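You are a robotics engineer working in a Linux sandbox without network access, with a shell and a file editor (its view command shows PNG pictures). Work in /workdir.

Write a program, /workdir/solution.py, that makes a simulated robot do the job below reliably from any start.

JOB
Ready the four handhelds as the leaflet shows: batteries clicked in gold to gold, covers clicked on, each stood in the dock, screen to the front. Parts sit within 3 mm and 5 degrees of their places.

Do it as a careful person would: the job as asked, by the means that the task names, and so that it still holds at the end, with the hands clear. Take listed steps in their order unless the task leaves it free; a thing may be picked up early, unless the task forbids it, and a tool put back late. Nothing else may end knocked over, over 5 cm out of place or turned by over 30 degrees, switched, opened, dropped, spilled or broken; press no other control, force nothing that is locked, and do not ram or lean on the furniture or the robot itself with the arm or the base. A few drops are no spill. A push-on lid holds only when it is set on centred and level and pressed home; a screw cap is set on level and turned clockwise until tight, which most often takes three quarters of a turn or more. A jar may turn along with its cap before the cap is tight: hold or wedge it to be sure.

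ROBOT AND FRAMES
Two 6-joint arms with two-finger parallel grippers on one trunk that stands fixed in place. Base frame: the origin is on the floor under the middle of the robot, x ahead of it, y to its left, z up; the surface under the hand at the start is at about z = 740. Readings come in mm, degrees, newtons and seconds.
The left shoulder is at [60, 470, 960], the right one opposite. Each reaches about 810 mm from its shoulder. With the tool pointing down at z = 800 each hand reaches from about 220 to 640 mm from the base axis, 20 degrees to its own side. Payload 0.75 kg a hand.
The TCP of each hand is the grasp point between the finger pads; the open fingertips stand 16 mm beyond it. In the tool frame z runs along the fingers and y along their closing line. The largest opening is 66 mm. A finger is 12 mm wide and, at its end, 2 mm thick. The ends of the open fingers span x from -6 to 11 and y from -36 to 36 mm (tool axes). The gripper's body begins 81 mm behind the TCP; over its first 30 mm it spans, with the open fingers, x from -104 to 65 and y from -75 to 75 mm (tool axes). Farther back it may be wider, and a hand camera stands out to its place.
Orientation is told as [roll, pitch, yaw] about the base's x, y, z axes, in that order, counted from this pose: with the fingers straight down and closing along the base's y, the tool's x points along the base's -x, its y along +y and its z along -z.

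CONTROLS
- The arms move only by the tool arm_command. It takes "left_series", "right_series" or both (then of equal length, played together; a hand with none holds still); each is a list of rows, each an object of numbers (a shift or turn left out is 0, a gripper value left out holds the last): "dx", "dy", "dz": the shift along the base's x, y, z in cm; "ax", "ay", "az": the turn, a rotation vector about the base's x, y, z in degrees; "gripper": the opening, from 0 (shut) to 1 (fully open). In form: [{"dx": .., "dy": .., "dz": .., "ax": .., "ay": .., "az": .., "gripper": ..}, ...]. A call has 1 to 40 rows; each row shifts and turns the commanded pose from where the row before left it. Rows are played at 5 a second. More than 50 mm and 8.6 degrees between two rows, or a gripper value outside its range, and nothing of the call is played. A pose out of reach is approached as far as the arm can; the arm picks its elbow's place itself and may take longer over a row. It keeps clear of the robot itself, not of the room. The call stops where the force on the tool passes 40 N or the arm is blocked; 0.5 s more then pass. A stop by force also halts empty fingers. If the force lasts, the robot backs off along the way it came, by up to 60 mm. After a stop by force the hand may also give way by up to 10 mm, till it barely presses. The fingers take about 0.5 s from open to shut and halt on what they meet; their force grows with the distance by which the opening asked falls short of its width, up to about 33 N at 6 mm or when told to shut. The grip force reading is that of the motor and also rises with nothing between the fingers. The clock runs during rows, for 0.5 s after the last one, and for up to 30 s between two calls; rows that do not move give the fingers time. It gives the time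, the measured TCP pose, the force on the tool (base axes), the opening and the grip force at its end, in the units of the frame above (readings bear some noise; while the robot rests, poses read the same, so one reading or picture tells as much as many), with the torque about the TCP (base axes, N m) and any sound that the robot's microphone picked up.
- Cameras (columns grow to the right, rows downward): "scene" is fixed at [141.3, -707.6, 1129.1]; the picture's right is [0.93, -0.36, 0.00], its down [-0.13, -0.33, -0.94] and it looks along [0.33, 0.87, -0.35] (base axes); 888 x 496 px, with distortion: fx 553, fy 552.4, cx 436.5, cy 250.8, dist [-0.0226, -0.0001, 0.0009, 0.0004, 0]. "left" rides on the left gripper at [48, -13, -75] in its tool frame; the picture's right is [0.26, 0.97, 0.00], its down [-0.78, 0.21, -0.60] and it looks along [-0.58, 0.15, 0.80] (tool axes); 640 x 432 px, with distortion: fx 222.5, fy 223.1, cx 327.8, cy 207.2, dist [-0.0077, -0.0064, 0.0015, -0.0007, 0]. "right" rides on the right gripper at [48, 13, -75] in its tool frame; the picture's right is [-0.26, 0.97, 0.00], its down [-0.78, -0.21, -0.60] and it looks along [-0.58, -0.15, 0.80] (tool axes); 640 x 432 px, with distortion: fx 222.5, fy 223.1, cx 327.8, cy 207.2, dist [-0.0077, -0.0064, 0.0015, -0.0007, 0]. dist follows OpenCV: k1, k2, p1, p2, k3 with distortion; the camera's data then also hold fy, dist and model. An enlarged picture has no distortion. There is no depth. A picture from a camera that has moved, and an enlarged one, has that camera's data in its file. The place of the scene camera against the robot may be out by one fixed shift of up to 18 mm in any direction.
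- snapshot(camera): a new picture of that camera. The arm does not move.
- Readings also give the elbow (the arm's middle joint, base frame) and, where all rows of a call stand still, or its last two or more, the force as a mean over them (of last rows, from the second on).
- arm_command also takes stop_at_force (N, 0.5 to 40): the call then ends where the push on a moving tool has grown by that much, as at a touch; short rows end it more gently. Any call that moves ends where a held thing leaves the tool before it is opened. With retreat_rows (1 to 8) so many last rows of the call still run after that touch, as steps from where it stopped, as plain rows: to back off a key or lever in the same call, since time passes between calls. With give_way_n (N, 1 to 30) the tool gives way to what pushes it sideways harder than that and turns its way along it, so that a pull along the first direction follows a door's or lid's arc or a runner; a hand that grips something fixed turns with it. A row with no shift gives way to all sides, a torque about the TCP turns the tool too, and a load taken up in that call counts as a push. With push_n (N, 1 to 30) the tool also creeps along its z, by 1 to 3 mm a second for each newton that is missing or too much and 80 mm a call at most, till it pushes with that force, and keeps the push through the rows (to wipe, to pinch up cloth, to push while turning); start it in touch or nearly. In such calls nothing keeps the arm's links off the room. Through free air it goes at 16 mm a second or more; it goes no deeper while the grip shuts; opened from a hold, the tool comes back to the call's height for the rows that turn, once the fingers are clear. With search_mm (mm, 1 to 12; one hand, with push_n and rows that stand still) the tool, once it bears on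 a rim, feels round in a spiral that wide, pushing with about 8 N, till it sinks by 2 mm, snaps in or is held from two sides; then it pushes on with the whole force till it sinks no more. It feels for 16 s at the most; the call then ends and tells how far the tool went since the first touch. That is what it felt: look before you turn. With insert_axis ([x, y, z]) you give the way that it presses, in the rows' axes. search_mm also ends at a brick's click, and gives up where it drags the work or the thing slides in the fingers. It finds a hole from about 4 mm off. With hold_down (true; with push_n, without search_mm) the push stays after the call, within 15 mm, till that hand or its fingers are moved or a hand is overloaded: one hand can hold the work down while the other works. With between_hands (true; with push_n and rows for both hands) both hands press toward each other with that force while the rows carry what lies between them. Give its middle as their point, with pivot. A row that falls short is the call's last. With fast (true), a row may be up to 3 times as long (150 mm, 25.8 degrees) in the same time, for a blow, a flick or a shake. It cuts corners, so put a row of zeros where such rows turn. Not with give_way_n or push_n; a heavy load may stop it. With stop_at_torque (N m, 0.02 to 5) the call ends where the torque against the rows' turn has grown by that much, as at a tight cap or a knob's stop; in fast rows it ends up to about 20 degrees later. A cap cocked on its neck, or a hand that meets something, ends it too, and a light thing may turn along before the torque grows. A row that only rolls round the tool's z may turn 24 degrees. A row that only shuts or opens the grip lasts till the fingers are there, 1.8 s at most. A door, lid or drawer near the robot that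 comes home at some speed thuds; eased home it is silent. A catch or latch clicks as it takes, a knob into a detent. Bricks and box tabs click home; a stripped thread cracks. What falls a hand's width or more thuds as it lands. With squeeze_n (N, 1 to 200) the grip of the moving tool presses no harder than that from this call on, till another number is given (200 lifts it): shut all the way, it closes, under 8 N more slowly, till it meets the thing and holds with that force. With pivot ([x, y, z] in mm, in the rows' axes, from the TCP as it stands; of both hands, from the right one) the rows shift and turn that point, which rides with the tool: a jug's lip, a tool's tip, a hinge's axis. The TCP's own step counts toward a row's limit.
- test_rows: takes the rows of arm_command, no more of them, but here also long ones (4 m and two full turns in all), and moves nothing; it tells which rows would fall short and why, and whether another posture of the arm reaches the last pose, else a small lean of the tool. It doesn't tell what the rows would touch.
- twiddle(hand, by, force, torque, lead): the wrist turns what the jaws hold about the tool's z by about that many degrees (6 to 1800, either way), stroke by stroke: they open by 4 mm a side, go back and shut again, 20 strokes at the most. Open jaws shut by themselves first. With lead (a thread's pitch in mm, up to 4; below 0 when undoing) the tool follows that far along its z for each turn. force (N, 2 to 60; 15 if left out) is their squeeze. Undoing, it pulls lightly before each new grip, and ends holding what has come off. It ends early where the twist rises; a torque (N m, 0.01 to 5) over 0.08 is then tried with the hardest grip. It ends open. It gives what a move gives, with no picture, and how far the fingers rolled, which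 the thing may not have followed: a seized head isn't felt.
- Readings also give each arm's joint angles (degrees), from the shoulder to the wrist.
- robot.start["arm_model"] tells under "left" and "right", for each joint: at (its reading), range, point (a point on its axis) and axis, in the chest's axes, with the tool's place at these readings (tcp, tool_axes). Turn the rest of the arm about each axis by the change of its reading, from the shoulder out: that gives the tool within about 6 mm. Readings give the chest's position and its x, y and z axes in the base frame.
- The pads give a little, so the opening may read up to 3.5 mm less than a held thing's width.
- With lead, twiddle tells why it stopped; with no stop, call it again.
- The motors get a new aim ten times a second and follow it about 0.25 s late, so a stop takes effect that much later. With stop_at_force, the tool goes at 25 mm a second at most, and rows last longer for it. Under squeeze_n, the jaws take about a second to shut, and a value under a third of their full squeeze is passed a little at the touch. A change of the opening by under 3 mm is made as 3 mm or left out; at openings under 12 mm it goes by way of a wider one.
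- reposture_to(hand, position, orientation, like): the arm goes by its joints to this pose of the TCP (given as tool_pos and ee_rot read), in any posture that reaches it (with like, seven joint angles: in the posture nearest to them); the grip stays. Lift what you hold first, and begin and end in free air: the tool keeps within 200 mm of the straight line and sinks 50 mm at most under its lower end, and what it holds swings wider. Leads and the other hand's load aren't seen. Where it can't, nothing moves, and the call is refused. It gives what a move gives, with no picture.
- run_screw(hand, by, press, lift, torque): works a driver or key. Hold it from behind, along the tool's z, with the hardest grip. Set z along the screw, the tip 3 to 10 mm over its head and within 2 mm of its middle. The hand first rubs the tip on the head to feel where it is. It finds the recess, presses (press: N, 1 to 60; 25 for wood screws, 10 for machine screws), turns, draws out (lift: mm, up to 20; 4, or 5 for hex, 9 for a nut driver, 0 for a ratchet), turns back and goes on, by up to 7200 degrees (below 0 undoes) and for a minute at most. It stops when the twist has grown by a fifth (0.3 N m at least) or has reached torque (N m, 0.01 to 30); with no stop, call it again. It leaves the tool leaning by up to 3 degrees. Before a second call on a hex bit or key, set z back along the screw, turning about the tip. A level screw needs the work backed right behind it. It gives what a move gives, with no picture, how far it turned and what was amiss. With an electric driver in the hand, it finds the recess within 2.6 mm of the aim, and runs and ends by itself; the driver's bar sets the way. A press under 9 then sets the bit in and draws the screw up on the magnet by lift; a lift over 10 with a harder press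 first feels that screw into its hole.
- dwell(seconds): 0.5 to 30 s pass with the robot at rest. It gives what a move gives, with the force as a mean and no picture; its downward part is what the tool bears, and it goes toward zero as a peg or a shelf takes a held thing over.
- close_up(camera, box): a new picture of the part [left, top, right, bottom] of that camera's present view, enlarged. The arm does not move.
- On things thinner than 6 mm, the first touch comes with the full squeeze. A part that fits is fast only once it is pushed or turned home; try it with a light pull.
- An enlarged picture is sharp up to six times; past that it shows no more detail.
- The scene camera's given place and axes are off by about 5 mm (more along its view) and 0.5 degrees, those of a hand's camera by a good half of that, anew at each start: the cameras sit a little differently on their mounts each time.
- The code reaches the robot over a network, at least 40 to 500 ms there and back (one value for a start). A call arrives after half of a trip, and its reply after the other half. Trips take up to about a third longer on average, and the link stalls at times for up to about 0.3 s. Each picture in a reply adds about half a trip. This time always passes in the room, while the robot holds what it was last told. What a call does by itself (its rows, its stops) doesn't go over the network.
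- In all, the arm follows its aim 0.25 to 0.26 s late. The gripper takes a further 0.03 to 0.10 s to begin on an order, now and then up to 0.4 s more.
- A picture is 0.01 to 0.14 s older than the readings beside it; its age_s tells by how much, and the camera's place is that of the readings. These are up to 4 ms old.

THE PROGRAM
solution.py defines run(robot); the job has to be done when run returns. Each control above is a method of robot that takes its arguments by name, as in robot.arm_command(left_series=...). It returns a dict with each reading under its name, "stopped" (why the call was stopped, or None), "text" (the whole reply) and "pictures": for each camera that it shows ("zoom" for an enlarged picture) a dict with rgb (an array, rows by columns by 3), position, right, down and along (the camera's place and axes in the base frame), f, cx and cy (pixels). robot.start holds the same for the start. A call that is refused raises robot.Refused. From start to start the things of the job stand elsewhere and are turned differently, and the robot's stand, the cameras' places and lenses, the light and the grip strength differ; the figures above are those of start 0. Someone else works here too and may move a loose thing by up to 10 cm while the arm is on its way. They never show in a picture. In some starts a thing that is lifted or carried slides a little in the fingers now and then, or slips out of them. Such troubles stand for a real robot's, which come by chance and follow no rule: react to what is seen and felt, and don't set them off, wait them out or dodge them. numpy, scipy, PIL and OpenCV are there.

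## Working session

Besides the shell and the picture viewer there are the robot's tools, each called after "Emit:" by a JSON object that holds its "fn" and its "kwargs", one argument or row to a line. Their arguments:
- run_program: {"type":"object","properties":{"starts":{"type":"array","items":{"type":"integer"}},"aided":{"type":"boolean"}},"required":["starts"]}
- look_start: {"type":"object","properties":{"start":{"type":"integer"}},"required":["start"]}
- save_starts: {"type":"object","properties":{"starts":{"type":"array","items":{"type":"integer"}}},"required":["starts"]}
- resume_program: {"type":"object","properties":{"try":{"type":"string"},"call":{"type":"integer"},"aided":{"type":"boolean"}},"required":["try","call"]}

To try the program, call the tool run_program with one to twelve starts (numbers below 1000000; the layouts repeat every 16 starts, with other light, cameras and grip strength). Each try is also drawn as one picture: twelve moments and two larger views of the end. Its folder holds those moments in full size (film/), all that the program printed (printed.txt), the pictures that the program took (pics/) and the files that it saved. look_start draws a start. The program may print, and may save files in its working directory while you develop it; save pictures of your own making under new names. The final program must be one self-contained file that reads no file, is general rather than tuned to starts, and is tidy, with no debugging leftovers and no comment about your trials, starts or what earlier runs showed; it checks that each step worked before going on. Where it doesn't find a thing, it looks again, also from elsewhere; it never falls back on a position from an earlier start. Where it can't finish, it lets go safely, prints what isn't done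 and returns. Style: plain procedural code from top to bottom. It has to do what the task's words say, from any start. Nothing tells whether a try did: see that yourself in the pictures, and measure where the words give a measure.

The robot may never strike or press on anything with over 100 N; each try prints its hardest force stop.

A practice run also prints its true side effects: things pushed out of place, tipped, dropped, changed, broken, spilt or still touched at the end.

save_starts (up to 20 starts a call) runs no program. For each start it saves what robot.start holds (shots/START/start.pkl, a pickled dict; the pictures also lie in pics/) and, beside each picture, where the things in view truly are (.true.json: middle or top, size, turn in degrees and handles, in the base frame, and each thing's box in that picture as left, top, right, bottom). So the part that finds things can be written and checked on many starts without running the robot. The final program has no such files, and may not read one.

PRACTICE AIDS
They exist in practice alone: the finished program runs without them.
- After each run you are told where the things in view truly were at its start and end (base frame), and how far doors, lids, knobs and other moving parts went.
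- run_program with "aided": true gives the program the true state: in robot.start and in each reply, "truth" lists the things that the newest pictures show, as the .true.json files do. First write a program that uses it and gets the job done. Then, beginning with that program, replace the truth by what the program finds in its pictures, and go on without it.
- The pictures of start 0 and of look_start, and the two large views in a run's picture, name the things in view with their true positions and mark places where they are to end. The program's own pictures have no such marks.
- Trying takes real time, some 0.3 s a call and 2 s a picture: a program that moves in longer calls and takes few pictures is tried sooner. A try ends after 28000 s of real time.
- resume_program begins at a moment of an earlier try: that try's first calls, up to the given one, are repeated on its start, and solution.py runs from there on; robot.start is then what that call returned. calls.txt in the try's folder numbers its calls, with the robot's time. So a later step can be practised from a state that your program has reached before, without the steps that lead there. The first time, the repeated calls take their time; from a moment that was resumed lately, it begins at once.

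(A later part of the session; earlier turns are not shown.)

```bash
cd /workdir; cat src/3_motion.py src/4_survey.py
```

```text
# ---------------------------------------------------------------- moving

ROW_KEYS = ("dx", "dy", "dz", "ax", "ay", "az")
DROOP = np.radians([0, 0.19, 0.13, 0, 0, 0])      # per N m: how far a joint rests from its command
GIVE = np.radians([0.25, 0.25, 0.25, 0.5, 0.5, 0.5])   # per N m: how far a joint yields to a push
STICK = 0.25 * DEG                                # how far the command leads before the first joint begins to move
UP = np.array([0, 0, 1.0])
OPEN = 66.0
DECK = (frame(-13, 0, 736), np.array([400, 1400, 200.0]))     # the robot's own base, with the margin that it keeps


BODY_BOXES = [(frame(-18, 0, -116), np.array([172, 150, 70])), (frame(50, 0, -80), np.array([36, 60, 30])),
              (frame(0, 0, -200), np.array([80, 80, 80]))]
BODY = np.concatenate([box_points(at, size, 30) for at, size in BODY_BOXES])


def hand_points(width):
    """Points on the hand's surface in the tool frame: the fingers first."""
    sections = np.array([finger_sections(width, side) for side in (-1, 1)])
    between = [sections[:, :-1] + share * np.diff(sections, axis=1) for share in (0, 0.25, 0.5, 0.75)]
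    return np.r_[np.reshape(between, (-1, 3)), BODY]


def obstacles(*ignored):
    return [DECK] + [box for thing in THINGS if not any(thing is other for other in ignored) for box in boxes_of(thing)]


def leaflet_zone():
    """The space behind the dock in which the leaflet stands."""
    feet = [frame(base["pose"][0, 3] + 110, base["pose"][1, 3], TABLE, pitch=15) for base in things("dock")]
    return [(foot @ frame(100, 0, 140), np.array([200, 640, 280])) for foot in feet]


def gap_between(points, boxes, result=200.0):
    """The least distance of the points from the boxes, unless the given result is less."""
    low, high = points.min(0), points.max(0)
    for at, size in boxes:
        if np.linalg.norm(np.clip(at[:3, 3], low, high) - at[:3, 3]) < np.linalg.norm(size) / 2 + result:
            beyond = np.abs((points - at[:3, 3]) @ at[:3, :3]) - size / 2
            gaps = np.linalg.norm(np.maximum(beyond, 0), axis=1) + np.minimum(beyond.max(1), 0)
            result = min(result, gaps.min())
    return result


def clearance(points, boxes):
    return gap_between(points, boxes, points[:, 2].min() - TABLE)


def moving_points(hand):
    """The hand and what it holds, in the tool frame."""
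    arm = ARMS[hand]
    load = boxes_of(arm["held"], inv(arm["grasp"])) if arm["held"] else []
    return np.concatenate([hand_points(arm["width"])] + [box_points(at, size, 20) for at, size in load])


def note(reply):
    """Takes in the readings of a reply; a held thing goes with its hand."""
    take_readings(reply)
    for hand, arm in ARMS.items():
        if arm["held"]:
            arm["held"]["pose"] = tool_now(hand) @ inv(arm["grasp"])
    return reply


def rows_between(hand, start, end, longest):
    """Rows that take the command from one set of joint angles straight to another."""
    count = 1
    while True:
        tools = [chain(hand, q)[0] for q in np.linspace(start, end, count + 1)]
        steps = np.array([difference(b, a) for a, b in zip(tools, tools[1:])]) / np.repeat([10, DEG], 3)
        excess = max(np.linalg.norm(steps[:, :3], axis=1).max() * 10 / longest,
                     np.linalg.norm(steps[:, 3:], axis=1).max() / 8.2)
        if excess <= 1:
            return [dict(zip(ROW_KEYS, map(float, step))) for step in steps]
        count = max(count + 1, int(count * excess))


def play(robot, hand, rows):
    """Plays rows and tells why they stopped, if they did; the commands then start afresh from where the arms are."""
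    arm = ARMS[hand]
    for first in range(0, len(rows), 40):
        try:
            reply = note(robot.arm_command(**{hand + "_series": rows[first:first + 40]}))
        except robot.Refused as refusal:
            reply = {"stopped": f"refused: {refusal}", "text": ""}
        arm["clicked"] |= "snap" in reply["text"]
        if reply["stopped"] or "out of reach" in reply["text"]:
            for either in ARMS:
                ARMS[either].update(aim=aim_for(either, ARMS[either]["q"]), adrift=True)
            return reply["stopped"] or "out of reach"
    return None


def command(robot, hand, aims, longest=45):
    """Sends the command through these joint angles."""
    arm = ARMS[hand]
    aims = [arm["aim"]] + [np.clip(aim, JOINT_MIN, JOINT_MAX) for aim in aims]
    arm["aim"] = aims[-1]
    stopped = play(robot, hand, [row for a, b in zip(aims, aims[1:]) for row in rows_between(hand, a, b, longest)])
    if stopped:
        raise Mishap(f"the {hand} hand was stopped: {stopped}")


def anchor(robot, hand):
    """Gives the present aim as an absolute pose, so that the relative rows count from a known one."""
    arm = ARMS[hand]
    tool = chain(hand, arm["aim"])[0]
    r = (tool @ DOWN)[:3, :3]
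    angles = np.array([np.arctan2(r[2, 1], r[2, 2]), -np.arcsin(r[2, 0]), np.arctan2(r[1, 0], r[0, 0])]) / DEG
    try:
        note(robot.reposture_to(hand=hand, position=tool[:3, 3].tolist(), orientation=angles.tolist(),
                                like=np.insert(arm["aim"] / DEG, 2, 0).tolist()))
        arm["adrift"] = False
    except robot.Refused:
        pass


def aim_for(hand, q):
    return q - DROOP * weight_torques(hand, q)


def route(hand, goal):
    """Joint angles for the lowest way to the goal that keeps clear of everything."""
    points, other = moving_points(hand), tool_now(OTHER[hand])
    boxes = obstacles(ARMS[hand]["held"]) + [(other @ at, size) for at, size in BODY_BOXES]
    start = tool_now(hand)
    lows = [apply(tool, points)[:, 2].min() for tool in (start, goal)]
    needed = min(18, *[clearance(apply(tool, points), boxes) - 4 for tool in (start, goal)])
    best = -np.inf, None
    for height in TABLE + np.array([45, 60, 80, 105, 140, 200]):
        ends = [solve(hand, raised(tool, max(0, height - low))) for tool, low in zip((start, goal), lows)]
        way = [ARMS[hand]["q"]]
        for q in np.linspace(*ends, 2 + int(np.abs(ends[1] - ends[0]).max() / (15 * DEG))):
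            tool = tool_at(hand, q)
            lack = height - apply(tool, points)[:, 2].min()
            lifted = solve(hand, raised(tool, lack)) if lack > 3 else q
            way.append(lifted if np.abs(lifted - q).max() < 45 * DEG else q)
        way.append(solve(hand, goal))
        least = min(clearance(apply(tool_at(hand, q), points), boxes)
                    for a, b in zip(way, way[1:]) for q in np.linspace(a, b, 4, endpoint=False))
        best = max(best, (least, way), key=lambda option: option[0])
        if least >= needed:
            break
    if best[0] < min(needed, 4):
        raise Mishap(f"the {hand} hand has no clear way")
    return [b for a, b in zip(best[1], best[1][1:]) if np.abs(b - a).max() > 1e-3] or best[1][-1:]


def travel(robot, hand, goal):
    """Goes through free air to within some millimetres of the goal."""
    command(robot, hand, [aim_for(hand, q) for q in route(hand, goal)])
    if ARMS[hand]["adrift"]:
        anchor(robot, hand)


def offset_from(hand, goal, back):
    """How far the tool is from the goal along the direction back, and across it."""
    error = tool_now(hand)[:3, 3] - goal[:3, 3]
    return error @ back, np.linalg.norm(np.cross(error, back))


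def approach(robot, hand, goal, back, gap, stride=12.0):
    """Closes in on the goal from the direction back, up to the gap, and steers the soft arm into line on the way.

    Tells whether it got there without meeting anything.
    """
    arm = ARMS[hand]
    for _ in range(20):
        height = offset_from(hand, goal, back)[0]
        if height < gap + 1 or arm["force"] @ back > 13:
            break
        level = solve(hand, shifted(goal, back * height))
        ahead = solve(hand, shifted(goal, back * (height - np.clip((height - gap + 2) / 2.5, 2, stride))))
        error = level - arm["q"]
        change = ahead - level + error * np.clip(offset_from(hand, goal, back)[1], 0.4, 0.75)
        aim, way = arm["aim"] + change, np.clip(change[0] / (0.15 * DEG), -1, 1)
        aim[0] = arm["q"][0] + change[0] + way * max((arm["aim"] - arm["q"])[0] * np.sign(way), STICK)
        command(robot, hand, [aim], longest=25)
    return offset_from(hand, goal, back)[0] < gap + 2.5


def slide(robot, hand, shift):
    """Takes the tool along the table by moving its command on, so that it keeps pressing down."""
    arm = ARMS[hand]
    goal = shifted(tool_now(hand), shift)
    for _ in range(3 + int(np.linalg.norm(shift) / 15)):
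        left = difference(goal, tool_now(hand))[:3] * [1, 1, 0]
        if left @ unit(shift) < 3:
            break
        step = unit(left) * min(15, np.linalg.norm(left))
        command(robot, hand, [arm["aim"] + solve(hand, shifted(tool_now(hand), step)) - arm["q"]], longest=6)


def back_off(robot, hand, shift):
    command(robot, hand, [aim_for(hand, solve(hand, shifted(tool_now(hand), shift)))], longest=15)


def press(robot, hand, back, force):
    """Goes on in short steps until something clicks or pushes back with the force.

    Once in touch, each joint is loaded by its share of a straight push, so that the work is not shoved aside.
    """
    arm = ARMS[hand]
    for _ in range(18):
        felt = arm["force"] @ back
        if arm["clicked"] or felt > force:
            break
        tool, points, axes = chain(hand, arm["q"])
        onward = solve(hand, shifted(tool_now(hand), -2.5 * back)) - arm["q"]
        harder = GIVE * (np.cross(axes, tool[:3, 3] - points) / 1000 @ (-2.8 * back))
        command(robot, hand, [arm["aim"] + onward + (harder - onward) * np.clip((felt - 3) / 4, 0, 1)])


def set_grip(robot, hand, width):
    play(robot, hand, [{"gripper": width / OPEN}, {}])


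def rest_pose(hand):
    return frame(300, 480 * SIDE[hand], 1000) @ DOWN


def park(robot, hand):
    if distance(tool_now(hand), rest_pose(hand)) > 40:
        travel(robot, hand, rest_pose(hand))


def look(robot, hand, box):
    note(robot.dwell(seconds=0.5))
    return make_view(hand, robot.close_up(camera=hand, box=box)["pictures"]["zoom"])


def look_at(robot, hand, *solids):
    """A close-up that frames these boxes."""
    f, centre = ARMS[hand]["lens"]
    corners = np.concatenate([box_points(at, size + 24, 1000) for at, size in solids])
    pixels = project({"f": f, "centre": centre}, apply(inv(tool_now(hand) @ mount(hand)), corners))
    whole = np.array([640, 432])
    low, high = np.clip(pixels.min(0), 0, whole), np.clip(pixels.max(0), 0, whole)
    size = whole * np.clip(((high - low) / whole).max(), 0.25, 1)
    corner = np.clip((low + high - size) / 2, 0, whole - size)
    return look(robot, hand, [int(v) for v in (*corner, *(corner + size))])


# ---------------------------------------------------------------- looking the table over

SURVEY_BOX = [60, 0, 580, 310]

# Where the left hand looks from, as x, y, z, roll, pitch and yaw; the right one mirrors it.
SURVEY = [(270, 500, 1000, 0, 0, 0), (450, 500, 990, 0, 0, -30), (430, 330, 970, 0, 15, -75),
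          (300, 300, 930, -20, 0, 35), (270, 130, 980, 0, 0, 0), (430, 110, 960, 0, -30, -10),
          (330, 40, 930, 0, -25, -150)]
SECOND_SURVEY = [(360, 620, 960, 0, 0, 20), (540, 540, 960, 0, -25, 0), (540, 300, 980, 0, -35, 0),
                 (420, 220, 930, 0, 0, 90), (340, 90, 900, 0, 0, 0), (360, 200, 910, 0, 0, -100),
                 (350, 420, 910, 0, 0, -140)]

COUNT = 4
CLEAR, FAINT = 150, 35      # the evidence for a thing that no single view shows well: as a rule, and for one in a pile
SMALL = ["handheld"] + PARTS
LEVEL = spread_of(7, 7, 2, 0.7, 0.7, 6)
UNTRIED = spread_of(6, 6, 10, 2.5, 2.5, 6)
ANYHOW = spread_of(14, 14, 14, 25, 30, 25)
ROUGHLY = spread_of(4, 4, 5, 8, 12, 7)
ENDS = [frame(), HALF_TURN]
TURNS = ENDS + [OVER @ end for end in ENDS]
SIDES = [frame(), frame(pitch=90), frame(roll=90)]
AS_FOUND = spread_of(3, 3, 2, 0.5, 0.5, 1.5)
AS_LEFT = spread_of(4, 4, 4, 1.5, 1.5, 1.5)


def take_views(robot, poses):
    views = []
    for hand, s in SIDE.items():
        park(robot, OTHER[hand])
        set_grip(robot, hand, OPEN)
        for x, y, z, roll, pitch, yaw in poses:
            tool = frame(x, s * y, z, s * roll, pitch, s * yaw) @ DOWN
            while clearance(apply(tool, hand_points(OPEN)), obstacles()) < 30:
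                tool = raised(tool, 15)
            travel(robot, hand, tool)
            views.append(look(robot, hand, SURVEY_BOX))
    return views


def lacking():
    """What has to be somewhere but is not found, each as a kind and the parts that it has."""
    wanted = ([("dock", [])] + [("handheld", [part for part in PARTS if k < CLICKED.count(part)]) for k in range(COUNT)]
              + [(part, []) for part in PARTS for _ in range(CLICKED.count(part), COUNT)])
    for thing in THINGS:
        wanted.remove((thing["kind"], thing["parts"]))
    return wanted


def is_flat(thing):
    level = flat(thing, thing["pose"])
    return distance(thing["pose"], level) < 5 and angle(thing["pose"], level) < 8


def worth(fit):
    return fit["merit"] * fit["good"]


def sighting_of(view, thing, fit):
    return {"thing": thing, "local": inv(view["camera"]) @ fit["pose"], "info": fit["info"], "merit": fit["merit"]}


def sightings_in(view, kind, spread):
    """The things of the kind that this view alone shows lying on the table."""
    for guess in candidates(view, kind, TABLE + SIZE[kind][2], [COLOUR[kind]]):
        fit = max((search(view, new_thing(kind, guess @ turn), spread) for turn in ENDS[:2 - (kind == "cover")]), key=worth)
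        if fit["good"]:
            yield sighting_of(view, new_thing(kind, flat(new_thing(kind, guess), fit["pose"])), fit)


def sight_small_things(views, spread):
    THINGS.clear()
    for view in views:
        start_sketch(view)
        view["sightings"] = [sighting for kind in SMALL for sighting in sightings_in(view, kind, spread)]


def gather(views, radius):
    """Makes one thing of the sightings that lie within the radius of a better one."""
    THINGS.clear()
    for view, sighting in sorted([(v, s) for v in views for s in v["sightings"]], key=lambda pair: -pair[1]["merit"]):
        kind = sighting["thing"]["kind"]
        seen = flat(sighting["thing"], view["camera"] @ sighting["local"])
        near = [thing for thing in things(kind) if distance(thing["pose"], seen) < radius]
        if not near:
            THINGS.append(new_thing(kind, seen))
        sighting["thing"] = (near or THINGS[-1:])[0]
        if angle(sighting["thing"]["pose"], seen) > 90:
            sighting["local"] = sighting["local"] @ HALF_TURN


def calibrate_roughly(views):
    """A first calibration of the arms, by the small things that show in several views."""
    for hand in SIDE:
        calibrate_mount(hand, [view for view in views if view["hand"] == hand])
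    for view in views:
        update_view(view)
    sight_small_things(views, UNTRIED)
    for radius in (0, 35, 25):
        gather(views, radius)
        calibrate_arms(views)


def try_out(views, thing):
    """Fits the thing's edges in all views; one that lies flat is placed by the best of them."""
    if not is_flat(thing):
        return thing, [locate([view], thing, thing["pose"], AS_LEFT) for view in views]
    fits = [locate([view], thing, flat(thing, thing["pose"]), AS_FOUND) for view in views]
    return dict(thing, pose=flat(thing, max(fits, key=worth)["pose"])), fits


def evidence(trial):
    """The merit of all its fits. A part's underside counts for less: it has so few edges that it fits either face."""
    thing, fits = trial
    return sum(fit["merit"] for fit in fits) * (0.35 if thing["kind"] in PARTS and thing["pose"][2, 2] < 0 else 1)


def agreement(views, thing, fits):
    """To what share the views bear out the colours that the thing would add to their sketches."""
    skin = skin_of(thing)
    gain, change = sum(gains([view], skin, (fit if fit["count"] else thing)["pose"][None]) for view, fit in zip(views, fits))
    return gain[0] / (change[0] + 1e-9)


def accept(views, supposed, bar=CLEAR):
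    """Keeps the supposed things whose edges and colours show best, as far as they are lacking; tells whether any was kept."""
    count = len(THINGS)
    for thing, fits in sorted([try_out(views, thing) for thing in supposed], key=evidence, reverse=True):
        shows = thing["slot"] is not None or max(map(worth, fits)) > 20 or evidence((thing, fits)) > bar
        apart = all(distance(thing["pose"], place) > 10 for place in other_places(thing))
        if (thing["kind"], thing["parts"]) in lacking() and shows and apart and agreement(views, thing, fits) > 0.4:
            THINGS.append(thing)
            for view, fit in zip(views, fits):
                sketch(view, thing)
                view["sightings"] += [sighting_of(view, thing, fit)] if fit["good"] else []
    return len(THINGS) > count


def showing(views, skin, poses):
    return [view for view in views if gains([view], skin, poses)[1].any()]


def sunk(points, poses):
    """For each of the poses, the share of the points that it puts into the table or a known thing."""
    placed = points @ poses[:, :3, :3].swapaxes(1, 2) + poses[:, None, :3, 3]
    inside = placed[..., 2] < TABLE - 1
    for at, size in obstacles():
        inside |= (np.abs(apply(inv(at), placed)) < size / 2 - 1.5).all(2)
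    return inside.mean(1)


def climb(views, skin, poses):
    """Tries poses around these, in narrowing rounds, for the one that accounts for most of the views."""
    views = showing(views, skin, poses)
    for scale in (1, 0.7, 0.45, 0.3, 0.15, 0.08):
        for steps in ([nudged(frame(), step * ANYHOW * scale) for step in SCATTER[:70]], TURNS):
            poses = (poses[:, None] @ np.array(steps)).reshape(-1, 4, 4)
            merit = gains(views, skin, poses)[0] * np.exp(-3 * sunk(skin[0][::4], poses))
            poses = poses[np.argsort(-merit)[:10]]
    return poses[0]


def support_of(thing):
    """What the thing lies or leans on, unless that is the table alone."""
    points = box_points(thing["pose"], SIZE[thing["kind"]], 8)
    gaps = [(gap_between(points, boxes_of(other)), other) for other in THINGS if other is not thing]
    return None if is_flat(thing) else min([(6, None)] + gaps, key=lambda pair: pair[0])[1]


def stands_at(handheld, place, height=0.0):
    """Whether the handheld is at this place of the dock, or up to so much above it."""
    place = things("dock")[0]["pose"] @ place
    above = np.clip(apply(inv(place), handheld["pose"][:3, 3])[1], 0, height)
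    return distance(handheld["pose"], place @ frame(0, above)) < 5 and angle(handheld["pose"], place) < 6


def hunt(views, kind, parts, bar):
    """Looks for one more thing of the kind, however it may lie."""
    thing = new_thing(kind, frame(), parts)
    skin = skin_of(thing)
    colours = [colour for colour in set(skin[2]) if colour != LIGHT]
    guesses = [guess for view in views for lift in (0, 25, 70)
               for guess in candidates(view, kind, TABLE + SIZE[kind][2] + lift, colours)
               if not lift or gap_between(guess[None, :3, 3], obstacles()[1:]) < SIZE[kind][1] / 2]
    guesses += [base["pose"] @ slot @ LEAN for base in things("dock") for slot in SLOTS if parts == PARTS]
    seeds = [np.array([guess @ side @ turn for side in SIDES for turn in TURNS])
             for guess in guesses if not GROUND or inset(guess) > -110]
    seeds.sort(key=lambda poses: -gains(views, skin, poses)[0].max())
    found = []
    for poses in seeds:
        if len(found) < 4 and all(distance(poses[0], place) > 30 for pair in found for place in pair):
            found.append((poses[0], climb(views, skin, poses)))
    ways = []
    for _, at in found:
        gain, near = gains(views, skin, at @ np.array(TURNS))[0], showing(views, skin, at[None])
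        ways += [dict(thing, pose=locate(near, thing, at @ turn, ROUGHLY)["pose"])
                 for turn, own in zip(TURNS, gain) if own > 0.75 * gain.max()]
    ways = [dict(way, on=support_of(way)) for way in ways]
    accept(views, [way for way in ways if way["on"] or clearance(apply(way["pose"], skin[0]), []) < 6], bar)


def find_things(views, expected, bars):
    """Looks for each thing where it is expected, and then anywhere. One that is found may account for what hid another."""
    THINGS.clear()
    for view in views:
        start_sketch(view)
        view["sightings"] = []
    if not accept(views, [thing for thing in expected if thing["kind"] == "dock"]):
        accept(views, [sighting["thing"] for view in views for spread in (LEVEL, 2 * LEVEL)
                       for sighting in sightings_in(view, "dock", spread)])
    for bar in bars:
        for kind in SMALL:
            accept(views, [thing for thing in expected if thing["kind"] == kind])
        for view in views:
            sketch_floor(view)
        for kind, parts in lacking():
            if kind != "dock":
                hunt(views, kind, parts, bar)
        if not lacking():
            break
    for thing in THINGS:
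        thing["on"] = support_of(thing)
    for handheld, _, slot in product(undocked(), things("dock"), range(len(SLOTS))):
        if stands_at(handheld, SLOTS[slot] @ LEAN):
            handheld["slot"] = slot


def survey(robot):
    """Finds all things afresh, from further places too if one is lacking."""
    first, views = not GROUND, []
    expected = [thing for thing in THINGS if is_flat(thing) or thing["slot"] is not None]
    for poses, bars in ((SURVEY, [CLEAR, CLEAR]), (SECOND_SURVEY, [CLEAR, CLEAR, FAINT])):
        views += take_views(robot, poses)
        if first:
            calibrate_roughly(views)
            sight_small_things(views, LEVEL)
            expected = [sighting["thing"] for view in views for sighting in view["sightings"]]
        find_things(views, expected, bars)
        if not lacking():
            break
    if first:
        calibrate_arms(views)
        GROUND.extend(point[:2] for thing in THINGS for point in box_points(*boxes_of(thing)[0], 1000))
```

```bash
cd /workdir; cat src/5_plan.py
```

```text
# ---------------------------------------------------------------- planning grasps

HOVER = 45.0
TIP_DEPTH = {"battery": 1.5, "cover": -2.0, "handheld": -3.5}     # lowest fingertip, from the thing's middle


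def opening_for(thing):
    return min(OPEN, SIZE[thing["kind"]][0] + 20)


def fingertips(lean, flip):
    """The tool with its fingertips on the origin, closing along x; a positive lean lifts the camera over them."""
    tool = frame(yaw=-90 if flip else 90) @ frame(pitch=lean) @ DOWN @ frame(-3, 0, -11)
    return raised(tool, -apply(tool, finger_sections(0, 1)[0])[:, 2].min())


def grasp_on(kind, along, lean, flip):
    """The tool in the thing's frame, closing across its width."""
    return frame(0, along, TIP_DEPTH[kind]) @ fingertips(lean, flip)


def part_grasps(kind):
    """Grasps of a battery or cover, each with a cost for its lean and for being off the middle."""
    return [(grasp_on(kind, along, lean, flip), (lean / (13 if lean > 0 else 10)) ** 2 + abs(along) / 2)
            for along in (0, -12, 12) for lean in (0, -10, 10, -20, 20, -28, 30, -36) for flip in (False, True)]


# Grasps of a part that lies upside down, near the end at which the camera is.
TURNING = [(OVER @ end @ frame(0, 13, -2) @ fingertips(lean, True), (lean / 13) ** 2)
           for end in (frame(), HALF_TURN) for lean in (0, -10, 10, -20, 20, -28, 30)]


def strain(hand, tool, thing, *near, back=UP):
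    """A cost for having the hand there, open around the thing or else shut: for joints near their limits and tight gaps."""
    room = min(spare(hand, tool), spare(hand, shifted(tool, back * HOVER)) + 3)
    if room < 6:
        return np.inf
    points = apply(tool, hand_points(opening_for(thing) if thing else 0))
    fingers, body = points[:-len(BODY)], points[-len(BODY):]
    finger_gap, body_gap = clearance(fingers, obstacles(thing, *near)), clearance(body, obstacles(thing))
    if finger_gap < 2 or body_gap < 5:
        return np.inf
    return (max(0, 24 - room) ** 2 / 40 + max(0, 6 - finger_gap) + max(0, 20 - body_gap) / 3
            + max(0, 5 - clearance(body, leaflet_zone())) / 4)


def strains(thing, at, grasps, *near):
    """The strain of every grasp for either hand, with the thing at this pose."""
    return np.array([[strain(hand, at @ grasp, thing, *near) + cost / 2 for grasp, cost in grasps] for hand in SIDE])


def is_loaded(thing, unless=None):
    return any(other["on"] is thing and other is not unless for other in THINGS)


def misses(thing):
    return sum(distance(at, thing["pose"]) < 15 for at in MISSES)


def take_strains(thing, at, grasps):
    """The strains of picking the thing up. It is not taken if it lies on edge or under another, or was missed twice."""
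    barred = abs(at[2, 0]) > 0.45 or is_loaded(thing) or misses(thing) > 1
    return strains(thing, at, grasps, thing["on"] if abs(at[2, 2]) > 0.98 else None) + (np.inf if barred else 0)


def cheapest(costs, grasps):
    row, column = np.unravel_index(costs.argmin(), costs.shape)
    return costs[row, column], list(SIDE)[row], grasps[column][0]


def seats(kind):
    return [SEAT[kind], SEAT[kind] @ HALF_TURN] if kind == "cover" else [SEAT[kind]]


def rests(kind, handheld):
    """Where a part can lie crosswise on a handheld, to be taken up afresh."""
    top = [raised(SEAT[part], SIZE[part][2] / 2) for part in handheld["parts"]] or [frame(0, -48, 10)]
    return [raised(top[-1], SIZE[kind][2] / 2) @ frame(yaw=turn) for turn in (-90, 90)]


def needing(kind):
    return [handheld for handheld in things("handheld") if handheld["parts"] == PARTS[:PARTS.index(kind)] and is_flat(handheld)]


def plan_part(kind):
    """The next move of a part, as hand, grasp, part, handheld and the place on it: its seat or a rest on the way."""
    grasps, parts, needy = part_grasps(kind), things(kind), needing(kind)
    if not parts or not needy:
        return None
    takes = [take_strains(part, part["pose"], grasps) for part in parts]
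    resting = [part for part in parts if part["on"]]
    puts = [[(strains(parts[0], handheld["pose"] @ seat, grasps, handheld, *resting), handheld, seat) for seat in seats(kind)]
            for handheld in needy]
    stops = [(strains(parts[0], handheld["pose"] @ rest, grasps, handheld), handheld, rest)
             for handheld in things("handheld") if is_flat(handheld) and not is_loaded(handheld)
             for rest in rests(kind, handheld)]
    moves = {}
    for (i, part), j in product(enumerate(parts), range(len(needy))):
        options = [(np.inf, None)]
        for put, handheld, seat in [] if is_loaded(needy[j], unless=part) else puts[j]:
            cost, hand, grasp = cheapest(takes[i] + put, grasps)
            options.append((cost, (hand, grasp, part, handheld, seat)))
            for stop, other, rest in stops:
                cost, hand, grasp = cheapest(takes[i] + stop, grasps)
                cost += (0.5 * (stop + put).min() + 6 + 6 * (kind not in other["parts"]) + 50 * (other is handheld)
                         + 200 * bool(part["on"]))
                options.append((cost, (hand, grasp, part, other, rest)))
        moves[i, j] = min(options, key=lambda option: option[0])
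    count = min(len(parts), len(needy))
    pairs = min((list(zip(some, others)) for some in permutations(range(len(parts)), count)
                 for others in combinations(range(len(needy)), count)),
                key=lambda pairs: sum(min(moves[pair][0], 1000) for pair in pairs))
    return best_of((moves[i, j][0] - 100 * bool(parts[i]["on"]), moves[i, j][1]) for i, j in pairs)


def room_around(thing, at):
    return gap_between(box_points(at, SIZE[thing["kind"]], 15), obstacles(thing))


def touches(thing):
    """Ways to set the shut fingertips on the face that is up, each with a cost."""
    at, size = thing["pose"], SIZE[thing["kind"]]
    top = np.abs(at[2, :3]).argmax()
    places = [(apply(at, size * np.insert(shares, top, np.sign(at[2, top]) / 2)), 14 * np.hypot(*shares))
              for shares in np.array([(0, 0), (0, 0.28), (0, -0.28), (0.25, 0), (-0.25, 0)])]
    return [(inv(at) @ frame(*place, yaw=turn) @ fingertips(lean, False), cost + (lean / 20) ** 2)
            for place, cost in places for turn in range(0, 360, 30) for lean in (0, -20, 20, 36)]


def drags(thing):
    """Ways to slide the thing with shut fingertips: the cost, where it ends, and how it is done.

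    The way may be as tight as its start. A thing on edge is best drawn over so that its top face comes up.
    """
    at = thing["pose"]
    least = np.clip(room_around(thing, at), -4, 4) - 4
    for hand in SIDE:
        cost, touch = min(((strain(hand, raised(at @ tool, 6), None) + cost, tool) for tool, cost in touches(thing)),
                          key=lambda option: option[0])
        for length, turn in product((50, 80, 120, 160), range(0, 360, 30)):
            way = (flat(thing, at) @ frame(yaw=turn))[:3, 0]
            end, toward_top = flat(thing, shifted(at, way * length)), way @ at[:3, 2]
            room = min([room_around(thing, shifted(at, way * part)) for part in range(20, length, 20)] + [room_around(thing, end)])
            total = (cost + strain(hand, shifted(at @ touch, way * length), None, thing) + length / 20
                     + max(0, 12 - room) + 3 * toward_top - 10 * abs(toward_top))
            if np.isfinite(total) and inset(end) > 10 and room > least:
                yield total, end, (hand, thing, touch, way * length)


def best_of(options):
    cost, choice = min(options, key=lambda option: option[0], default=(np.inf, None))
    return choice if np.isfinite(cost) else None


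def plan_drag(kind):
    """How a thing that cannot be taken, or lies on another, can be slid to where it can; or else as far as may be."""
    grasps = LIFTING if kind == "handheld" else part_grasps(kind) + TURNING
    stuck = [thing for thing in things(kind)
             if thing["slot"] is None and (thing["on"] or np.isinf(take_strains(thing, thing["pose"], grasps).min()))]
    return best_of((cost + min(strains(thing, end, grasps).min(), 200 - distance(end, thing["pose"]) / 2), way)
                   for thing in stuck for cost, end, way in drags(thing))


def free_spots(thing, near):
    """Poses on the table that leave room around the thing, with its present face up; the nearest come first."""
    now = flat(thing, near)
    places = [frame(x, y, now[2, 3]) for x in range(270, 671, 25) for y in range(-650, 651, 25)]
    places = [place for place in places if inset(place) > SIZE[thing["kind"]][1] / 3] + [pose(np.eye(3), now[:3, 3])]
    for place, turn in sorted(product(places, range(-180, 180, 30)),
                              key=lambda spot: distance(spot[0], now) + abs(spot[1]) / 2):
        at = place @ frame(yaw=turn) @ pose(now[:3, :3], [0, 0, 0])
        if room_around(thing, at) > 22:
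            yield at


def handheld_grasps(alongs, leans, flips, skews):
    """Grasps of a handheld from its back and from its screen, each with a cost."""
    return [(face @ frame(z=-abs(skew) / 4, pitch=skew) @ grasp_on("handheld", along, lean, flip),
             (lean / 14) ** 2 + abs(along - alongs[0]) / 5)
            for face, along, lean, flip, skew in product((frame(), OVER), alongs, leans, flips, skews)]


def face_of(grasp):
    """1 for a grasp from the back, -1 for one from the screen."""
    return -np.sign(grasp[2, 2])


def is_skew(grasp):
    """A skew grasp takes two opposite edges. It reaches a far slot, but holds the handheld only while that is upright."""
    return abs(grasp[2, 1]) > 0.1


LIFTING = handheld_grasps((0, -15), (0, -12, 12, -24, 24, 34), (False, True), (0,))
DOCKING = handheld_grasps((48,), (0, -10, -20, -30), (True,), (0, 13, -13))     # near the upper end, camera above it
NOT_SKEW = np.array([np.inf if is_skew(grasp) else 0 for grasp, _ in DOCKING])
INSERTION = 62.0

# Where the left hand may give a thing to the right one: x, y, z, turn, tilt and roll.
MEETINGS = list(product((330, 390, 440), (0, -50, 50), (915, 960), (0, -15, 15), (0, 15, 30), (0, -45, 45)))
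SKEW_MEETINGS = list(product((330, 290), (0, 50, 100), (960, 1000), (-55, -70), (15, 0), (0,)))


def slot_strains(handheld, slot):
    """The strain of every docking grasp for either hand in the slot; skew ones count only where no other will do."""
    at = slot_pose(slot)
    costs = np.array([[strain(hand, at @ grasp, handheld, back=at[:3, 1] * INSERTION / HOVER) + cost / 2
                       if spare(hand, at @ grasp @ frame(z=-HOVER)) > 3 else np.inf
                       for grasp, cost in DOCKING] for hand in SIDE])
    return costs + NOT_SKEW if np.isfinite(costs + NOT_SKEW).any() else costs


def stays_upright(hand, grasp, start, end):
    way = np.linspace(solve(hand, start @ grasp), solve(hand, end @ grasp), 6)
    return all((tool_at(hand, q) @ inv(grasp))[2, 1] > np.cos(36 * DEG) for q in way)


def plan_meeting(giver, given, taken, thing, slot=None):
    """Where a thing can pass from one grasp to another, upright between the hands, maybe on its way to a slot."""
    s, taker, options = SIDE[giver], OTHER[giver], []
    for x, y, z, turn, tilt, roll in SKEW_MEETINGS if is_skew(taken) else MEETINGS:
        at = frame(x, s * y, z, yaw=s * turn) @ frame(roll=90 + s * tilt) @ frame(pitch=180 * (s * face_of(given) > 0))
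        at = at @ frame(yaw=roll + 180 * (taken[1, 0] < 0))
        tools = [(hand, at @ grasp @ frame(z=-gap)) for hand, grasp in ((giver, given), (taker, taken)) for gap in (0, 70)]
        room = min(spare(hand, tool) for hand, tool in tools)
        detour = z - 915 + abs(roll) + abs(y) / 2 + abs(turn) + 2 * max(0, 70 - inset(at))
        options.append((max(0, 26 - room) + detour / 25, room, at, tools))
    for _, room, at, tools in sorted(options, key=lambda option: option[0]):
        if (room > 10 and all(clearance(apply(tool, hand_points(OPEN)), obstacles(thing)) > 22 for _, tool in tools)
                and (not is_skew(taken) or stays_upright(taker, taken, at, raised(slot_pose(slot), INSERTION)))):
            return at
    return None


def plan_turn(kind):
    """How a part that lies upside down can pass to the other hand: hand, grasp, the other hand's grasp and part."""
    options = [(cost, hand, grasp, part) for part in things(kind)
               for hand, costs in zip(SIDE, take_strains(part, part["pose"], TURNING))
               for cost, (grasp, _) in zip(costs, TURNING) if np.isfinite(cost)]
    for _, hand, grasp, part in sorted(options, key=lambda option: option[0]):
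        taken = frame(yaw=180 * (grasp[1, 0] < 0)) @ frame(0, -11, -2) @ fingertips(-10, True)
        if plan_meeting(hand, grasp, taken, part) is not None:
            return hand, grasp, taken, part
    return None


def ways_to_dock(handheld, at, puts):
    """From this pose to each slot: the cost, the hand and grasp that pick up and, if another, the grasp that docks."""
    direct, lifts, ways = take_strains(handheld, at, DOCKING), take_strains(handheld, at, LIFTING), []
    underside = np.array([0 if face_of(grasp) * at[2, 2] < 0 else np.inf for grasp, _ in DOCKING])
    for slot, put in puts.items():
        ways.append((*cheapest(direct + put + NOT_SKEW, DOCKING), None, handheld, slot))
        for hand, lift, take in zip(SIDE, lifts, put[::-1] + underside):
            cost = lift.min() + take.min() + 5
            move = hand, LIFTING[lift.argmin()][0], DOCKING[take.argmin()][0], handheld, slot
            if np.isfinite(cost) and not (is_skew(move[2]) and plan_meeting(*move) is None):
                ways.append((cost, *move))
    return ways


def plan_for_slots(puts):
    """The best move toward one of these slots: straight there, or to a spot in the middle if that is hard."""
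    ways = [way for handheld in undocked() for way in ways_to_dock(handheld, handheld["pose"], puts)]
    if min(way[0] for way in ways) > 30:
        middle = min((frame(x) for x in range(330, 500, 20)), key=lambda at: max(0, 70 - inset(at)))[:3, 3]
        for handheld in undocked():
            lifts = take_strains(handheld, handheld["pose"], LIFTING)
            for spot in islice(free_spots(handheld, pose(handheld["pose"][:3, :3], middle)), 0, 600, 7):
                cost, hand, grasp = cheapest(lifts + strains(handheld, spot, LIFTING), LIFTING)
                if cost < 30:
                    cost += min(way[0] for way in ways_to_dock(handheld, spot, puts)) + 15
                    ways.append((cost, hand, grasp, None, handheld, spot))
    return best_of((way[0], way[1:]) for way in ways)


def plan_handheld():
    """The next move of a handheld: hand, grasp, the other hand's grasp, handheld, and a slot or a spot on the way.

    Far slots come first, while there are still handhelds to choose from.
    """
    if not undocked() or not things("dock"):
        return None
    taken = [handheld["slot"] for handheld in docked()]
    puts = {slot: slot_strains(undocked()[0], slot) for slot in range(len(SLOTS)) if slot not in taken}
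    far = {slot: put for slot, put in puts.items() if np.isinf(put + NOT_SKEW).all()}
    return far and plan_for_slots(far) or plan_for_slots(puts)
```

```bash
cd /workdir; cat src/6_steps.py
```

```text
# ---------------------------------------------------------------- handling things

ON_TABLE = spread_of(5, 5, 3, 0.7, 0.7, 4)
ON_TOP = spread_of(5, 5, 4, 3, 3, 4)
STANDING = spread_of(7, 7, 3, 0.6, 0.6, 1.5)       # for the dock, which is taken to be level
NEARLY = spread_of(2, 2, 1.5, 0.5, 0.5, 1.5)
IN_FINGERS = spread_of(1.5, 3, 2.5, 5, 2, 2)
FROM_AFAR = spread_of(7, 7, 7, 2.5, 2.5, 2.5)      # for a thing that was last seen in another posture of the arms
RIM = {"battery": 5.0, "cover": 9.0}               # how far above its seat a part rests that has missed it
DOCK_BIAS = 1.1                                    # the dock's dark edges make it look so much nearer than it is
AIMS = [(0, 0), (0, 0), (0.7, 0.7), (-0.7, -0.7), (0.7, -0.7), (-0.7, 0.7), (0, 0)]


def see(view, thing, spread):
    """Corrects the thing's pose from the view; tells whether it was found.

    A fit far from the expected pose has to be a clear one. The dock's dark back and a thing between the fingers
    show fewer of their edges.
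    """
    fit = search(view, thing, spread)
    if not fit["good"]:
        wide = search(view, thing, 2.5 * spread)
        needed = 0.38 if thing["kind"] == "dock" else 0.5 if any(arm["held"] is thing for arm in ARMS.values()) else 1
        if wide["good"] and wide["share"] > 0.8 and wide["count"] > fit["count"]:
            fit = wide
        elif fit["count"] < 50 or fit["share"] < needed:
            return False
    thing["pose"] = fit["pose"]
    for hand, arm in ARMS.items():
        if arm["held"] is thing:
            arm["grasp"] = inv(thing["pose"]) @ tool_now(hand)
    return True


def inspect(robot, hand, thing=None, spread=None):
    """Looks at what the hand holds and at another thing, and corrects their poses."""
    sought = [pair for pair in ((ARMS[hand]["held"], IN_FINGERS), (thing, spread)) if pair[0]]
    view = look_at(robot, hand, *[boxes_of(thing)[0] for thing, _ in sought])
    for thing, spread in sought:
        if not see(view, thing, spread):
            raise Mishap(f"the {thing['kind']} is not where it was")


def close_in(robot, hand, goal, back, gap):
    if not approach(robot, hand, goal, back, gap, stride=5):
        raise Mishap(f"something is in the way of the {hand} hand")


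def holds(hand, thing):
    return abs(ARMS[hand]["width"] - SIZE[thing["kind"]][0] + 1) < 4


def close_on(robot, hand, thing):
    set_grip(robot, hand, 0)
    if not holds(hand, thing):
        set_grip(robot, hand, opening_for(thing))
        raise Mishap(f"the {hand} hand did not get hold of the {thing['kind']}")
    ARMS[hand].update(held=thing, grasp=inv(thing["pose"]) @ tool_now(hand))


def pick(robot, hand, thing, grasp):
    park(robot, OTHER[hand])
    set_grip(robot, hand, opening_for(thing))
    travel(robot, hand, raised(thing["pose"] @ grasp, HOVER))
    MISSES.append(thing["pose"])
    for spread, gap in ((ON_TABLE if is_flat(thing) else ON_TOP, 22), (NEARLY, 0)):
        inspect(robot, hand, thing, spread)
        close_in(robot, hand, thing["pose"] @ grasp, UP, gap)
    close_on(robot, hand, thing)
    MISSES.pop()
    thing.update(on=None, origin=thing["pose"])
    back_off(robot, hand, UP * 35)
    inspect(robot, hand)


def let_go(robot, hand, back):
    """Eases the push, opens and draws back."""
    arm = ARMS[hand]
    back_off(robot, hand, np.zeros(3))
    thing, arm["held"] = arm["held"], None
    set_grip(robot, hand, opening_for(thing))
    back_off(robot, hand, back * HOVER)


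def lower(robot, hand, at):
    """Lowers what the hand holds until it rests; tells whether that is at this pose."""
    ARMS[hand]["clicked"] = False
    goal = at @ ARMS[hand]["grasp"]
    if approach(robot, hand, goal, UP, 2):
        press(robot, hand, UP, 6)
    return offset_from(hand, goal, UP)[0] < 8


def set_down(robot, hand, spots):
    """Lays what the hand holds on the first of the spots that it reaches and finds empty, or else right below."""
    arm = ARMS[hand]
    thing = arm["held"]
    for spot in islice((spot for spot in spots if strain(hand, raised(spot @ arm["grasp"], 4), thing) < 12), 4):
        travel(robot, hand, raised(spot @ arm["grasp"], HOVER))
        if lower(robot, hand, spot):
            break
        back_off(robot, hand, UP * HOVER)
    else:
        lower(robot, hand, raised(thing["pose"], -clearance(apply(tool_now(hand), moving_points(hand)), obstacles(thing))))
    let_go(robot, hand, UP)
    thing["pose"] = flat(thing, thing["pose"])


def drag(robot, hand, thing, touch, shift):
    """Presses the shut fingertips on the thing and slides it. One that lay askew may come to lie anyhow."""
    lay_flat = is_flat(thing)
    park(robot, OTHER[hand])
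    set_grip(robot, hand, OPEN)
    travel(robot, hand, raised(thing["pose"] @ touch, HOVER))
    if not see(look_at(robot, hand, boxes_of(thing)[0]), thing, ON_TABLE if lay_flat else ON_TOP) and misses(thing) < 2:
        MISSES.append(thing["pose"])
        raise Mishap(f"the {thing['kind']} is not where it was")
    ARMS[hand]["clicked"] = False
    set_grip(robot, hand, 0)
    approach(robot, hand, thing["pose"] @ touch, UP, 2)
    press(robot, hand, UP, 7)
    slide(robot, hand, shift)
    thing["pose"] = shifted(thing["pose"], shift)
    back_off(robot, hand, UP * HOVER)
    set_grip(robot, hand, OPEN)
    if lay_flat:
        inspect(robot, hand, thing, ON_TABLE * 2)
    else:
        survey(robot)


def bring(robot, hand, handheld, place, gap):
    """Brings the held part over a place on the handheld, to within the gap; gives the tool's pose at the place."""
    for spread, left in ((ON_TABLE, 10), (NEARLY, 0)):
        inspect(robot, hand, handheld, spread)
        goal = handheld["pose"] @ place @ ARMS[hand]["grasp"]
        if spare(hand, goal) < 1:
            raise Mishap(f"the {hand} hand cannot reach the handheld")
        approach(robot, hand, goal, UP, gap + left, stride=6)
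    return goal


def fit_part(robot, hand, part, handheld, seat):
    """Lowers the part into its seat, anew if it lands on the rim, and presses it until it clicks.

    A part that is in but does not click is left there, to be taken up with a better hold.
    """
    arm, kind = ARMS[hand], part["kind"]
    arm["clicked"] = False
    for x, y in AIMS:
        goal = bring(robot, hand, handheld, seat @ frame(x, y), RIM[kind] + 2)
        press(robot, hand, UP, 9)
        if arm["clicked"] or offset_from(hand, goal, UP)[0] < RIM[kind] / 2:
            break
        back_off(robot, hand, np.zeros(3))
        back_off(robot, hand, UP * 32)
    else:
        raise Mishap(f"the {kind} does not go into its seat")
    try:
        press(robot, hand, UP, 32)
    finally:
        part["on"] = handheld
        if arm["clicked"]:
            forget(part)
            handheld["parts"].append(kind)
            CLICKED.append(kind)
        let_go(robot, hand, UP)
    inspect(robot, hand, handheld, ON_TABLE)


def move_part(robot, hand, grasp, part, handheld, place):
    """Takes a part to its seat in the handheld, or to a rest on it."""
    pick(robot, hand, part, grasp)
    travel(robot, hand, raised(handheld["pose"] @ place @ ARMS[hand]["grasp"], 42))
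    if any(angle(place, seat) < 1 for seat in seats(part["kind"])):
        fit_part(robot, hand, part, handheld, place)
    else:
        bring(robot, hand, handheld, place, 3)
        lower(robot, hand, handheld["pose"] @ place)
        part["on"] = handheld
        let_go(robot, hand, UP)


def hand_over(robot, giver, grasp, slot=None):
    """The other hand takes the held thing by this grasp."""
    taker, thing = OTHER[giver], ARMS[giver]["held"]
    meeting = plan_meeting(giver, ARMS[giver]["grasp"], grasp, thing, slot)
    if meeting is None:
        raise Mishap("the hands cannot meet")
    travel(robot, giver, meeting @ ARMS[giver]["grasp"])
    set_grip(robot, taker, OPEN)
    travel(robot, taker, thing["pose"] @ grasp @ frame(z=-68))
    for spread, gap in ((FROM_AFAR, 36), (NEARLY, 0)):
        inspect(robot, taker, thing, spread)
        goal = thing["pose"] @ grasp
        close_in(robot, taker, goal, -goal[:3, 2], gap)
    close_on(robot, taker, thing)
    let_go(robot, giver, -tool_now(giver)[:3, 2])
    park(robot, giver)
    inspect(robot, taker)


def turn_over(robot, hand, grasp, other_grasp, part):
    """Passes a part that lies upside down to the other hand, which lays it down the right way up."""
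    pick(robot, hand, part, grasp)
    hand_over(robot, hand, other_grasp)
    set_down(robot, OTHER[hand], free_spots(part, frame(420, -200 * SIDE[hand])))
    survey(robot)


def dock(robot, hand, slot):
    """Slides the held handheld down a cup and lets it lean on the rear wall."""
    arm, handheld, base = ARMS[hand], ARMS[hand]["held"], things("dock")[0]
    place = SLOTS[slot] @ frame(0, -74, 0.7 - DOCK_BIAS * face_of(arm["grasp"]), roll=-2.5) @ frame(0, 74)
    up = slot_pose(slot)[:3, 1]
    travel(robot, hand, shifted(base["pose"] @ place @ arm["grasp"], up * (INSERTION + 10)))
    arm["clicked"] = False
    for _ in range(4):
        for gap in (46, 2):
            inspect(robot, hand, base, STANDING)
            goal = base["pose"] @ place @ arm["grasp"]
            approach(robot, hand, goal, up, gap, stride=8)
        press(robot, hand, up, 6)
        if 2.5 < offset_from(hand, goal, up)[0] < 15:
            press(robot, hand, up, 14)
        inspect(robot, hand, base, STANDING)
        if stands_at(handheld, place, 4):
            break
        back_off(robot, hand, up * (INSERTION + 5 - offset_from(hand, goal, up)[0]))
    else:
        raise Mishap("the handheld does not go into the dock")
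    let_go(robot, hand, -tool_now(hand)[:3, 2])
    handheld["pose"] = slot_pose(slot) @ LEAN
    view = look_at(robot, hand, boxes_of(handheld)[0], boxes_of(base)[1 + slot])
    if not (see(view, base, STANDING) and see(view, handheld, AS_LEFT) and stands_at(handheld, SLOTS[slot] @ LEAN)):
        raise Mishap("the handheld does not stand properly in the dock")
    handheld["slot"] = slot


def move_handheld(robot, hand, grasp, other_grasp, handheld, target):
    """Takes a handheld into a slot of the dock, or to a spot from which it can be docked."""
    pick(robot, hand, handheld, grasp)
    if other_grasp is not None:
        hand_over(robot, hand, other_grasp, target)
        hand = OTHER[hand]
    if isinstance(target, int):
        dock(robot, hand, target)
    else:
        set_down(robot, hand, [target])


# ---------------------------------------------------------------- the job

ROUNDS = 16     # how often the table is looked over at the most
MOVES = 30      # how many moves are made at the most before it is looked over again


def withdraw(robot):
    """Gets both hands clear, and lays down what they still hold."""
    for hand, arm in sorted(ARMS.items(), key=lambda item: bool(item[1]["held"])):
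        if arm["held"]:
            set_grip(robot, hand, 0)
        if arm["held"] and not holds(hand, arm["held"]):
            arm["held"] = None
        thing = arm["held"]
        if not thing:
            if clearance(apply(tool_now(hand), moving_points(hand)), obstacles()) < 25:
                back_off(robot, hand, -tool_now(hand)[:3, 2] * HOVER)
            park(robot, hand)
            continue
        if clearance(apply(tool_now(hand), moving_points(hand)), obstacles(thing)) < 15:
            back_off(robot, hand, (thing["pose"][:3, 1] if thing["pose"][2, 1] > 0.8 else UP) * HOVER)
        face = pose(thing["origin"][:3, :3], thing["origin"][:3, 3])
        set_down(robot, hand, free_spots(thing, face if face[2, 2] * face_of(arm["grasp"]) > 0 else face @ OVER))


def next_move():
    """The step that brings the job on, with its arguments: batteries come first, then covers, then the dock."""
    plans = [(step, plan, [kind]) for kind in PARTS
             for step, plan in ((move_part, plan_part), (turn_over, plan_turn), (drag, plan_drag))]
    for step, plan, subject in plans + [(move_handheld, plan_handheld, []), (drag, plan_drag, ["handheld"])]:
        arguments = plan(*subject)
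        if arguments:
            return step, arguments
    return None, None


def work(robot):
    """Goes on with the job for as long as a move can be found; tells whether any was made."""
    for count in range(MOVES):
        step, arguments = next_move()
        if not step:
            return count > 0
        step(robot, *arguments)
    return True


def report():
    """Prints what is not done."""
    for kind in PARTS:
        if CLICKED.count(kind) < COUNT:
            print(f"Not done: {COUNT - CLICKED.count(kind)} of the handhelds have no {kind} clicked in.")
    if len(docked()) < COUNT:
        print(f"Not done: {COUNT - len(docked())} of the handhelds do not stand in the dock.")


def run(robot):
    start_arms(robot.start)
    for _ in range(ROUNDS):
        try:
            if THINGS:
                withdraw(robot)
            survey(robot)
            if not work(robot):
                break
        except (Mishap, robot.Refused) as mishap:
            print(f"Looking the table over again: {mishap}.")
    try:
        withdraw(robot)
    except (Mishap, robot.Refused) as mishap:
        print(f"The hands are not clear: {mishap}.")
    report()
```

Emit:
{"fn": "resume_program", "kwargs": {
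  "try": "041_start193",
  "call": 1147,
  "aided": true
}}

```text
start 193: the program ran to its end; ended at 2607 s after 604 calls; force stops 0; side effects: none; picture: runs/045_start193/film.png
truly, at the start (base frame, mm): charging dock middle [492.0, -13.0, 771.0], turned -98.0 degrees; handheld middle [283.0, 168.0, 750.0], turned -82.0 degrees; handheld middle [268.0, 69.0, 750.0], turned -97.0 degrees; handheld middle [267.0, -26.0, 750.0], turned -99.0 degrees; handheld middle [310.0, -139.0, 750.0], turned -91.0 degrees; battery middle [468.0, 310.0, 747.0], turned -147.0 degrees; battery cover middle [229.0, -252.0, 746.0], turned -73.0 degrees; battery middle [244.0, 254.0, 747.0], turned 115.0 degrees; battery cover middle [252.0, -338.0, 746.0], turned -74.0 degrees; battery middle [284.0, 331.0, 747.0], turned 124.0 degrees; battery cover middle [348.0, -226.0, 746.0], turned -89.0 degrees; battery middle [274.0, 429.0, 747.0], turned -49.0 degrees; battery cover middle [487.0, -328.0, 746.0], turned 40.0 degrees; leaflet middle [731.0, 87.0, 873.0], turned -78.0 degrees
truly, at the end (base frame, mm): charging dock middle [492.0, -13.0, 771.0], turned -98.0 degrees; handheld middle [489.0, -146.0, 838.0], turned 82.0 degrees; handheld middle [501.0, -59.0, 838.0], turned 82.0 degrees; handheld middle [524.0, 116.0, 838.0], turned 82.0 degrees; handheld middle [513.0, 29.0, 838.0], turned 82.0 degrees; battery middle [537.0, 114.0, 841.0], turned 82.0 degrees; battery cover middle [506.0, -148.0, 840.0], turned -98.0 degrees; battery middle [502.0, -148.0, 841.0], turned 82.0 degrees; battery middle [526.0, 27.0, 841.0], turned 82.0 degrees; battery cover middle [518.0, -62.0, 840.0], turned -98.0 degrees; battery middle [514.0,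 -61.0, 841.0], turned 82.0 degrees; battery cover middle [542.0, 114.0, 840.0], turned 82.0 degrees
041_start193 1147 docked 4 calls 1751 mishaps []
```

Emit:
{"fn": "resume_program", "kwargs": {
  "try": "041_start200",
  "call": 1354,
  "aided": true
}}

```text
start 200: the program ran to its end; ended at 3454 s after 921 calls; force stops 5, the hardest at 47 N; side effects: none; picture: runs/046_start200/film.png
truly, at the start (base frame, mm): charging dock middle [475.0, -6.0, 771.0], turned -95.0 degrees; handheld middle [299.0, 232.0, 750.0], turned -97.0 degrees; handheld middle [272.0, 91.0, 750.0], turned -70.0 degrees; handheld middle [312.0, -35.0, 750.0], turned -88.0 degrees; handheld middle [264.0, -143.0, 750.0], turned -87.0 degrees; battery middle [316.0, 324.0, 747.0], turned -142.0 degrees; battery cover middle [242.0, -241.0, 746.0], turned -91.0 degrees; battery middle [205.0, 376.0, 747.0], turned 37.0 degrees; battery cover middle [265.0, -356.0, 746.0], turned -100.0 degrees; battery middle [516.0, 252.0, 747.0], turned -174.0 degrees; battery cover middle [416.0, -252.0, 746.0], turned -101.0 degrees; battery middle [409.0, 533.0, 747.0], turned 56.0 degrees; battery cover middle [391.0, -364.0, 746.0], turned -114.0 degrees; leaflet middle [704.0, 92.0, 873.0], turned -84.0 degrees
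truly, at the end (base frame, mm): 
041_start200 1354 docked 3 calls 2275 mishaps ['1356:the left hand was stopped: out of reach.', '1716:the handheld is not where it was.', '2108:the handheld is not where it was.', '2159:the handheld is not where it was.', '2228:the handheld is not where it was.']
```

Emit:
{"fn": "resume_program", "kwargs": {
  "try": "041_start203",
  "call": 1331,
  "aided": true
}}

```text
start 203: the program ran to its end; ended at 3990 s after 1136 calls; force stops 0; side effects: none; picture: runs/047_start203/film.png
truly, at the start (base frame, mm): charging dock middle [539.0, 2.0, 771.0], turned -103.0 degrees; handheld middle [337.0, 159.0, 750.0], turned -91.0 degrees; handheld middle [326.0, 79.0, 750.0], turned -89.0 degrees; handheld middle [305.0, -32.0, 750.0], turned -82.0 degrees; handheld middle [352.0, -118.0, 750.0], turned -90.0 degrees; battery middle [387.0, 519.0, 747.0], turned -71.0 degrees; battery cover middle [307.0, -229.0, 746.0], turned -83.0 degrees; battery middle [359.0, 377.0, 747.0], turned -90.0 degrees; battery cover middle [279.0, -359.0, 746.0], turned -98.0 degrees; battery middle [487.0, 345.0, 747.0], turned 139.0 degrees; battery cover middle [455.0, -252.0, 746.0], turned -78.0 degrees; battery middle [456.0, 261.0, 747.0], turned 25.0 degrees; battery cover middle [371.0, -343.0, 746.0], turned 39.0 degrees
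truly, at the end (base frame, mm): charging dock middle [539.0, 2.0, 771.0], turned -103.0 degrees; handheld middle [525.0, -131.0, 838.0], turned 77.0 degrees; handheld middle [544.0, -44.0, 838.0], turned 77.0 degrees; handheld middle [582.0, 128.0, 838.0], turned 77.0 degrees; handheld middle [563.0, 42.0, 838.0], turned 77.0 degrees; battery middle [576.0, 39.0, 841.0], turned 77.0 degrees; battery cover middle [580.0, 38.0, 840.0], turned -102.0 degrees; battery middle [538.0, -134.0, 841.0], turned 77.0 degrees; battery cover middle [542.0, -135.0, 840.0], turned -103.0 degrees; battery cover middle [599.0, 124.0, 840.0], turned -103.0 degrees; battery middle [595.0, 125.0, 841.0], turned 77.0 degrees; battery cover middle [561.0, -48.0, 840.0], turned 77.0 degrees
041_start203 1331 docked 4 calls 2467 mishaps []
```

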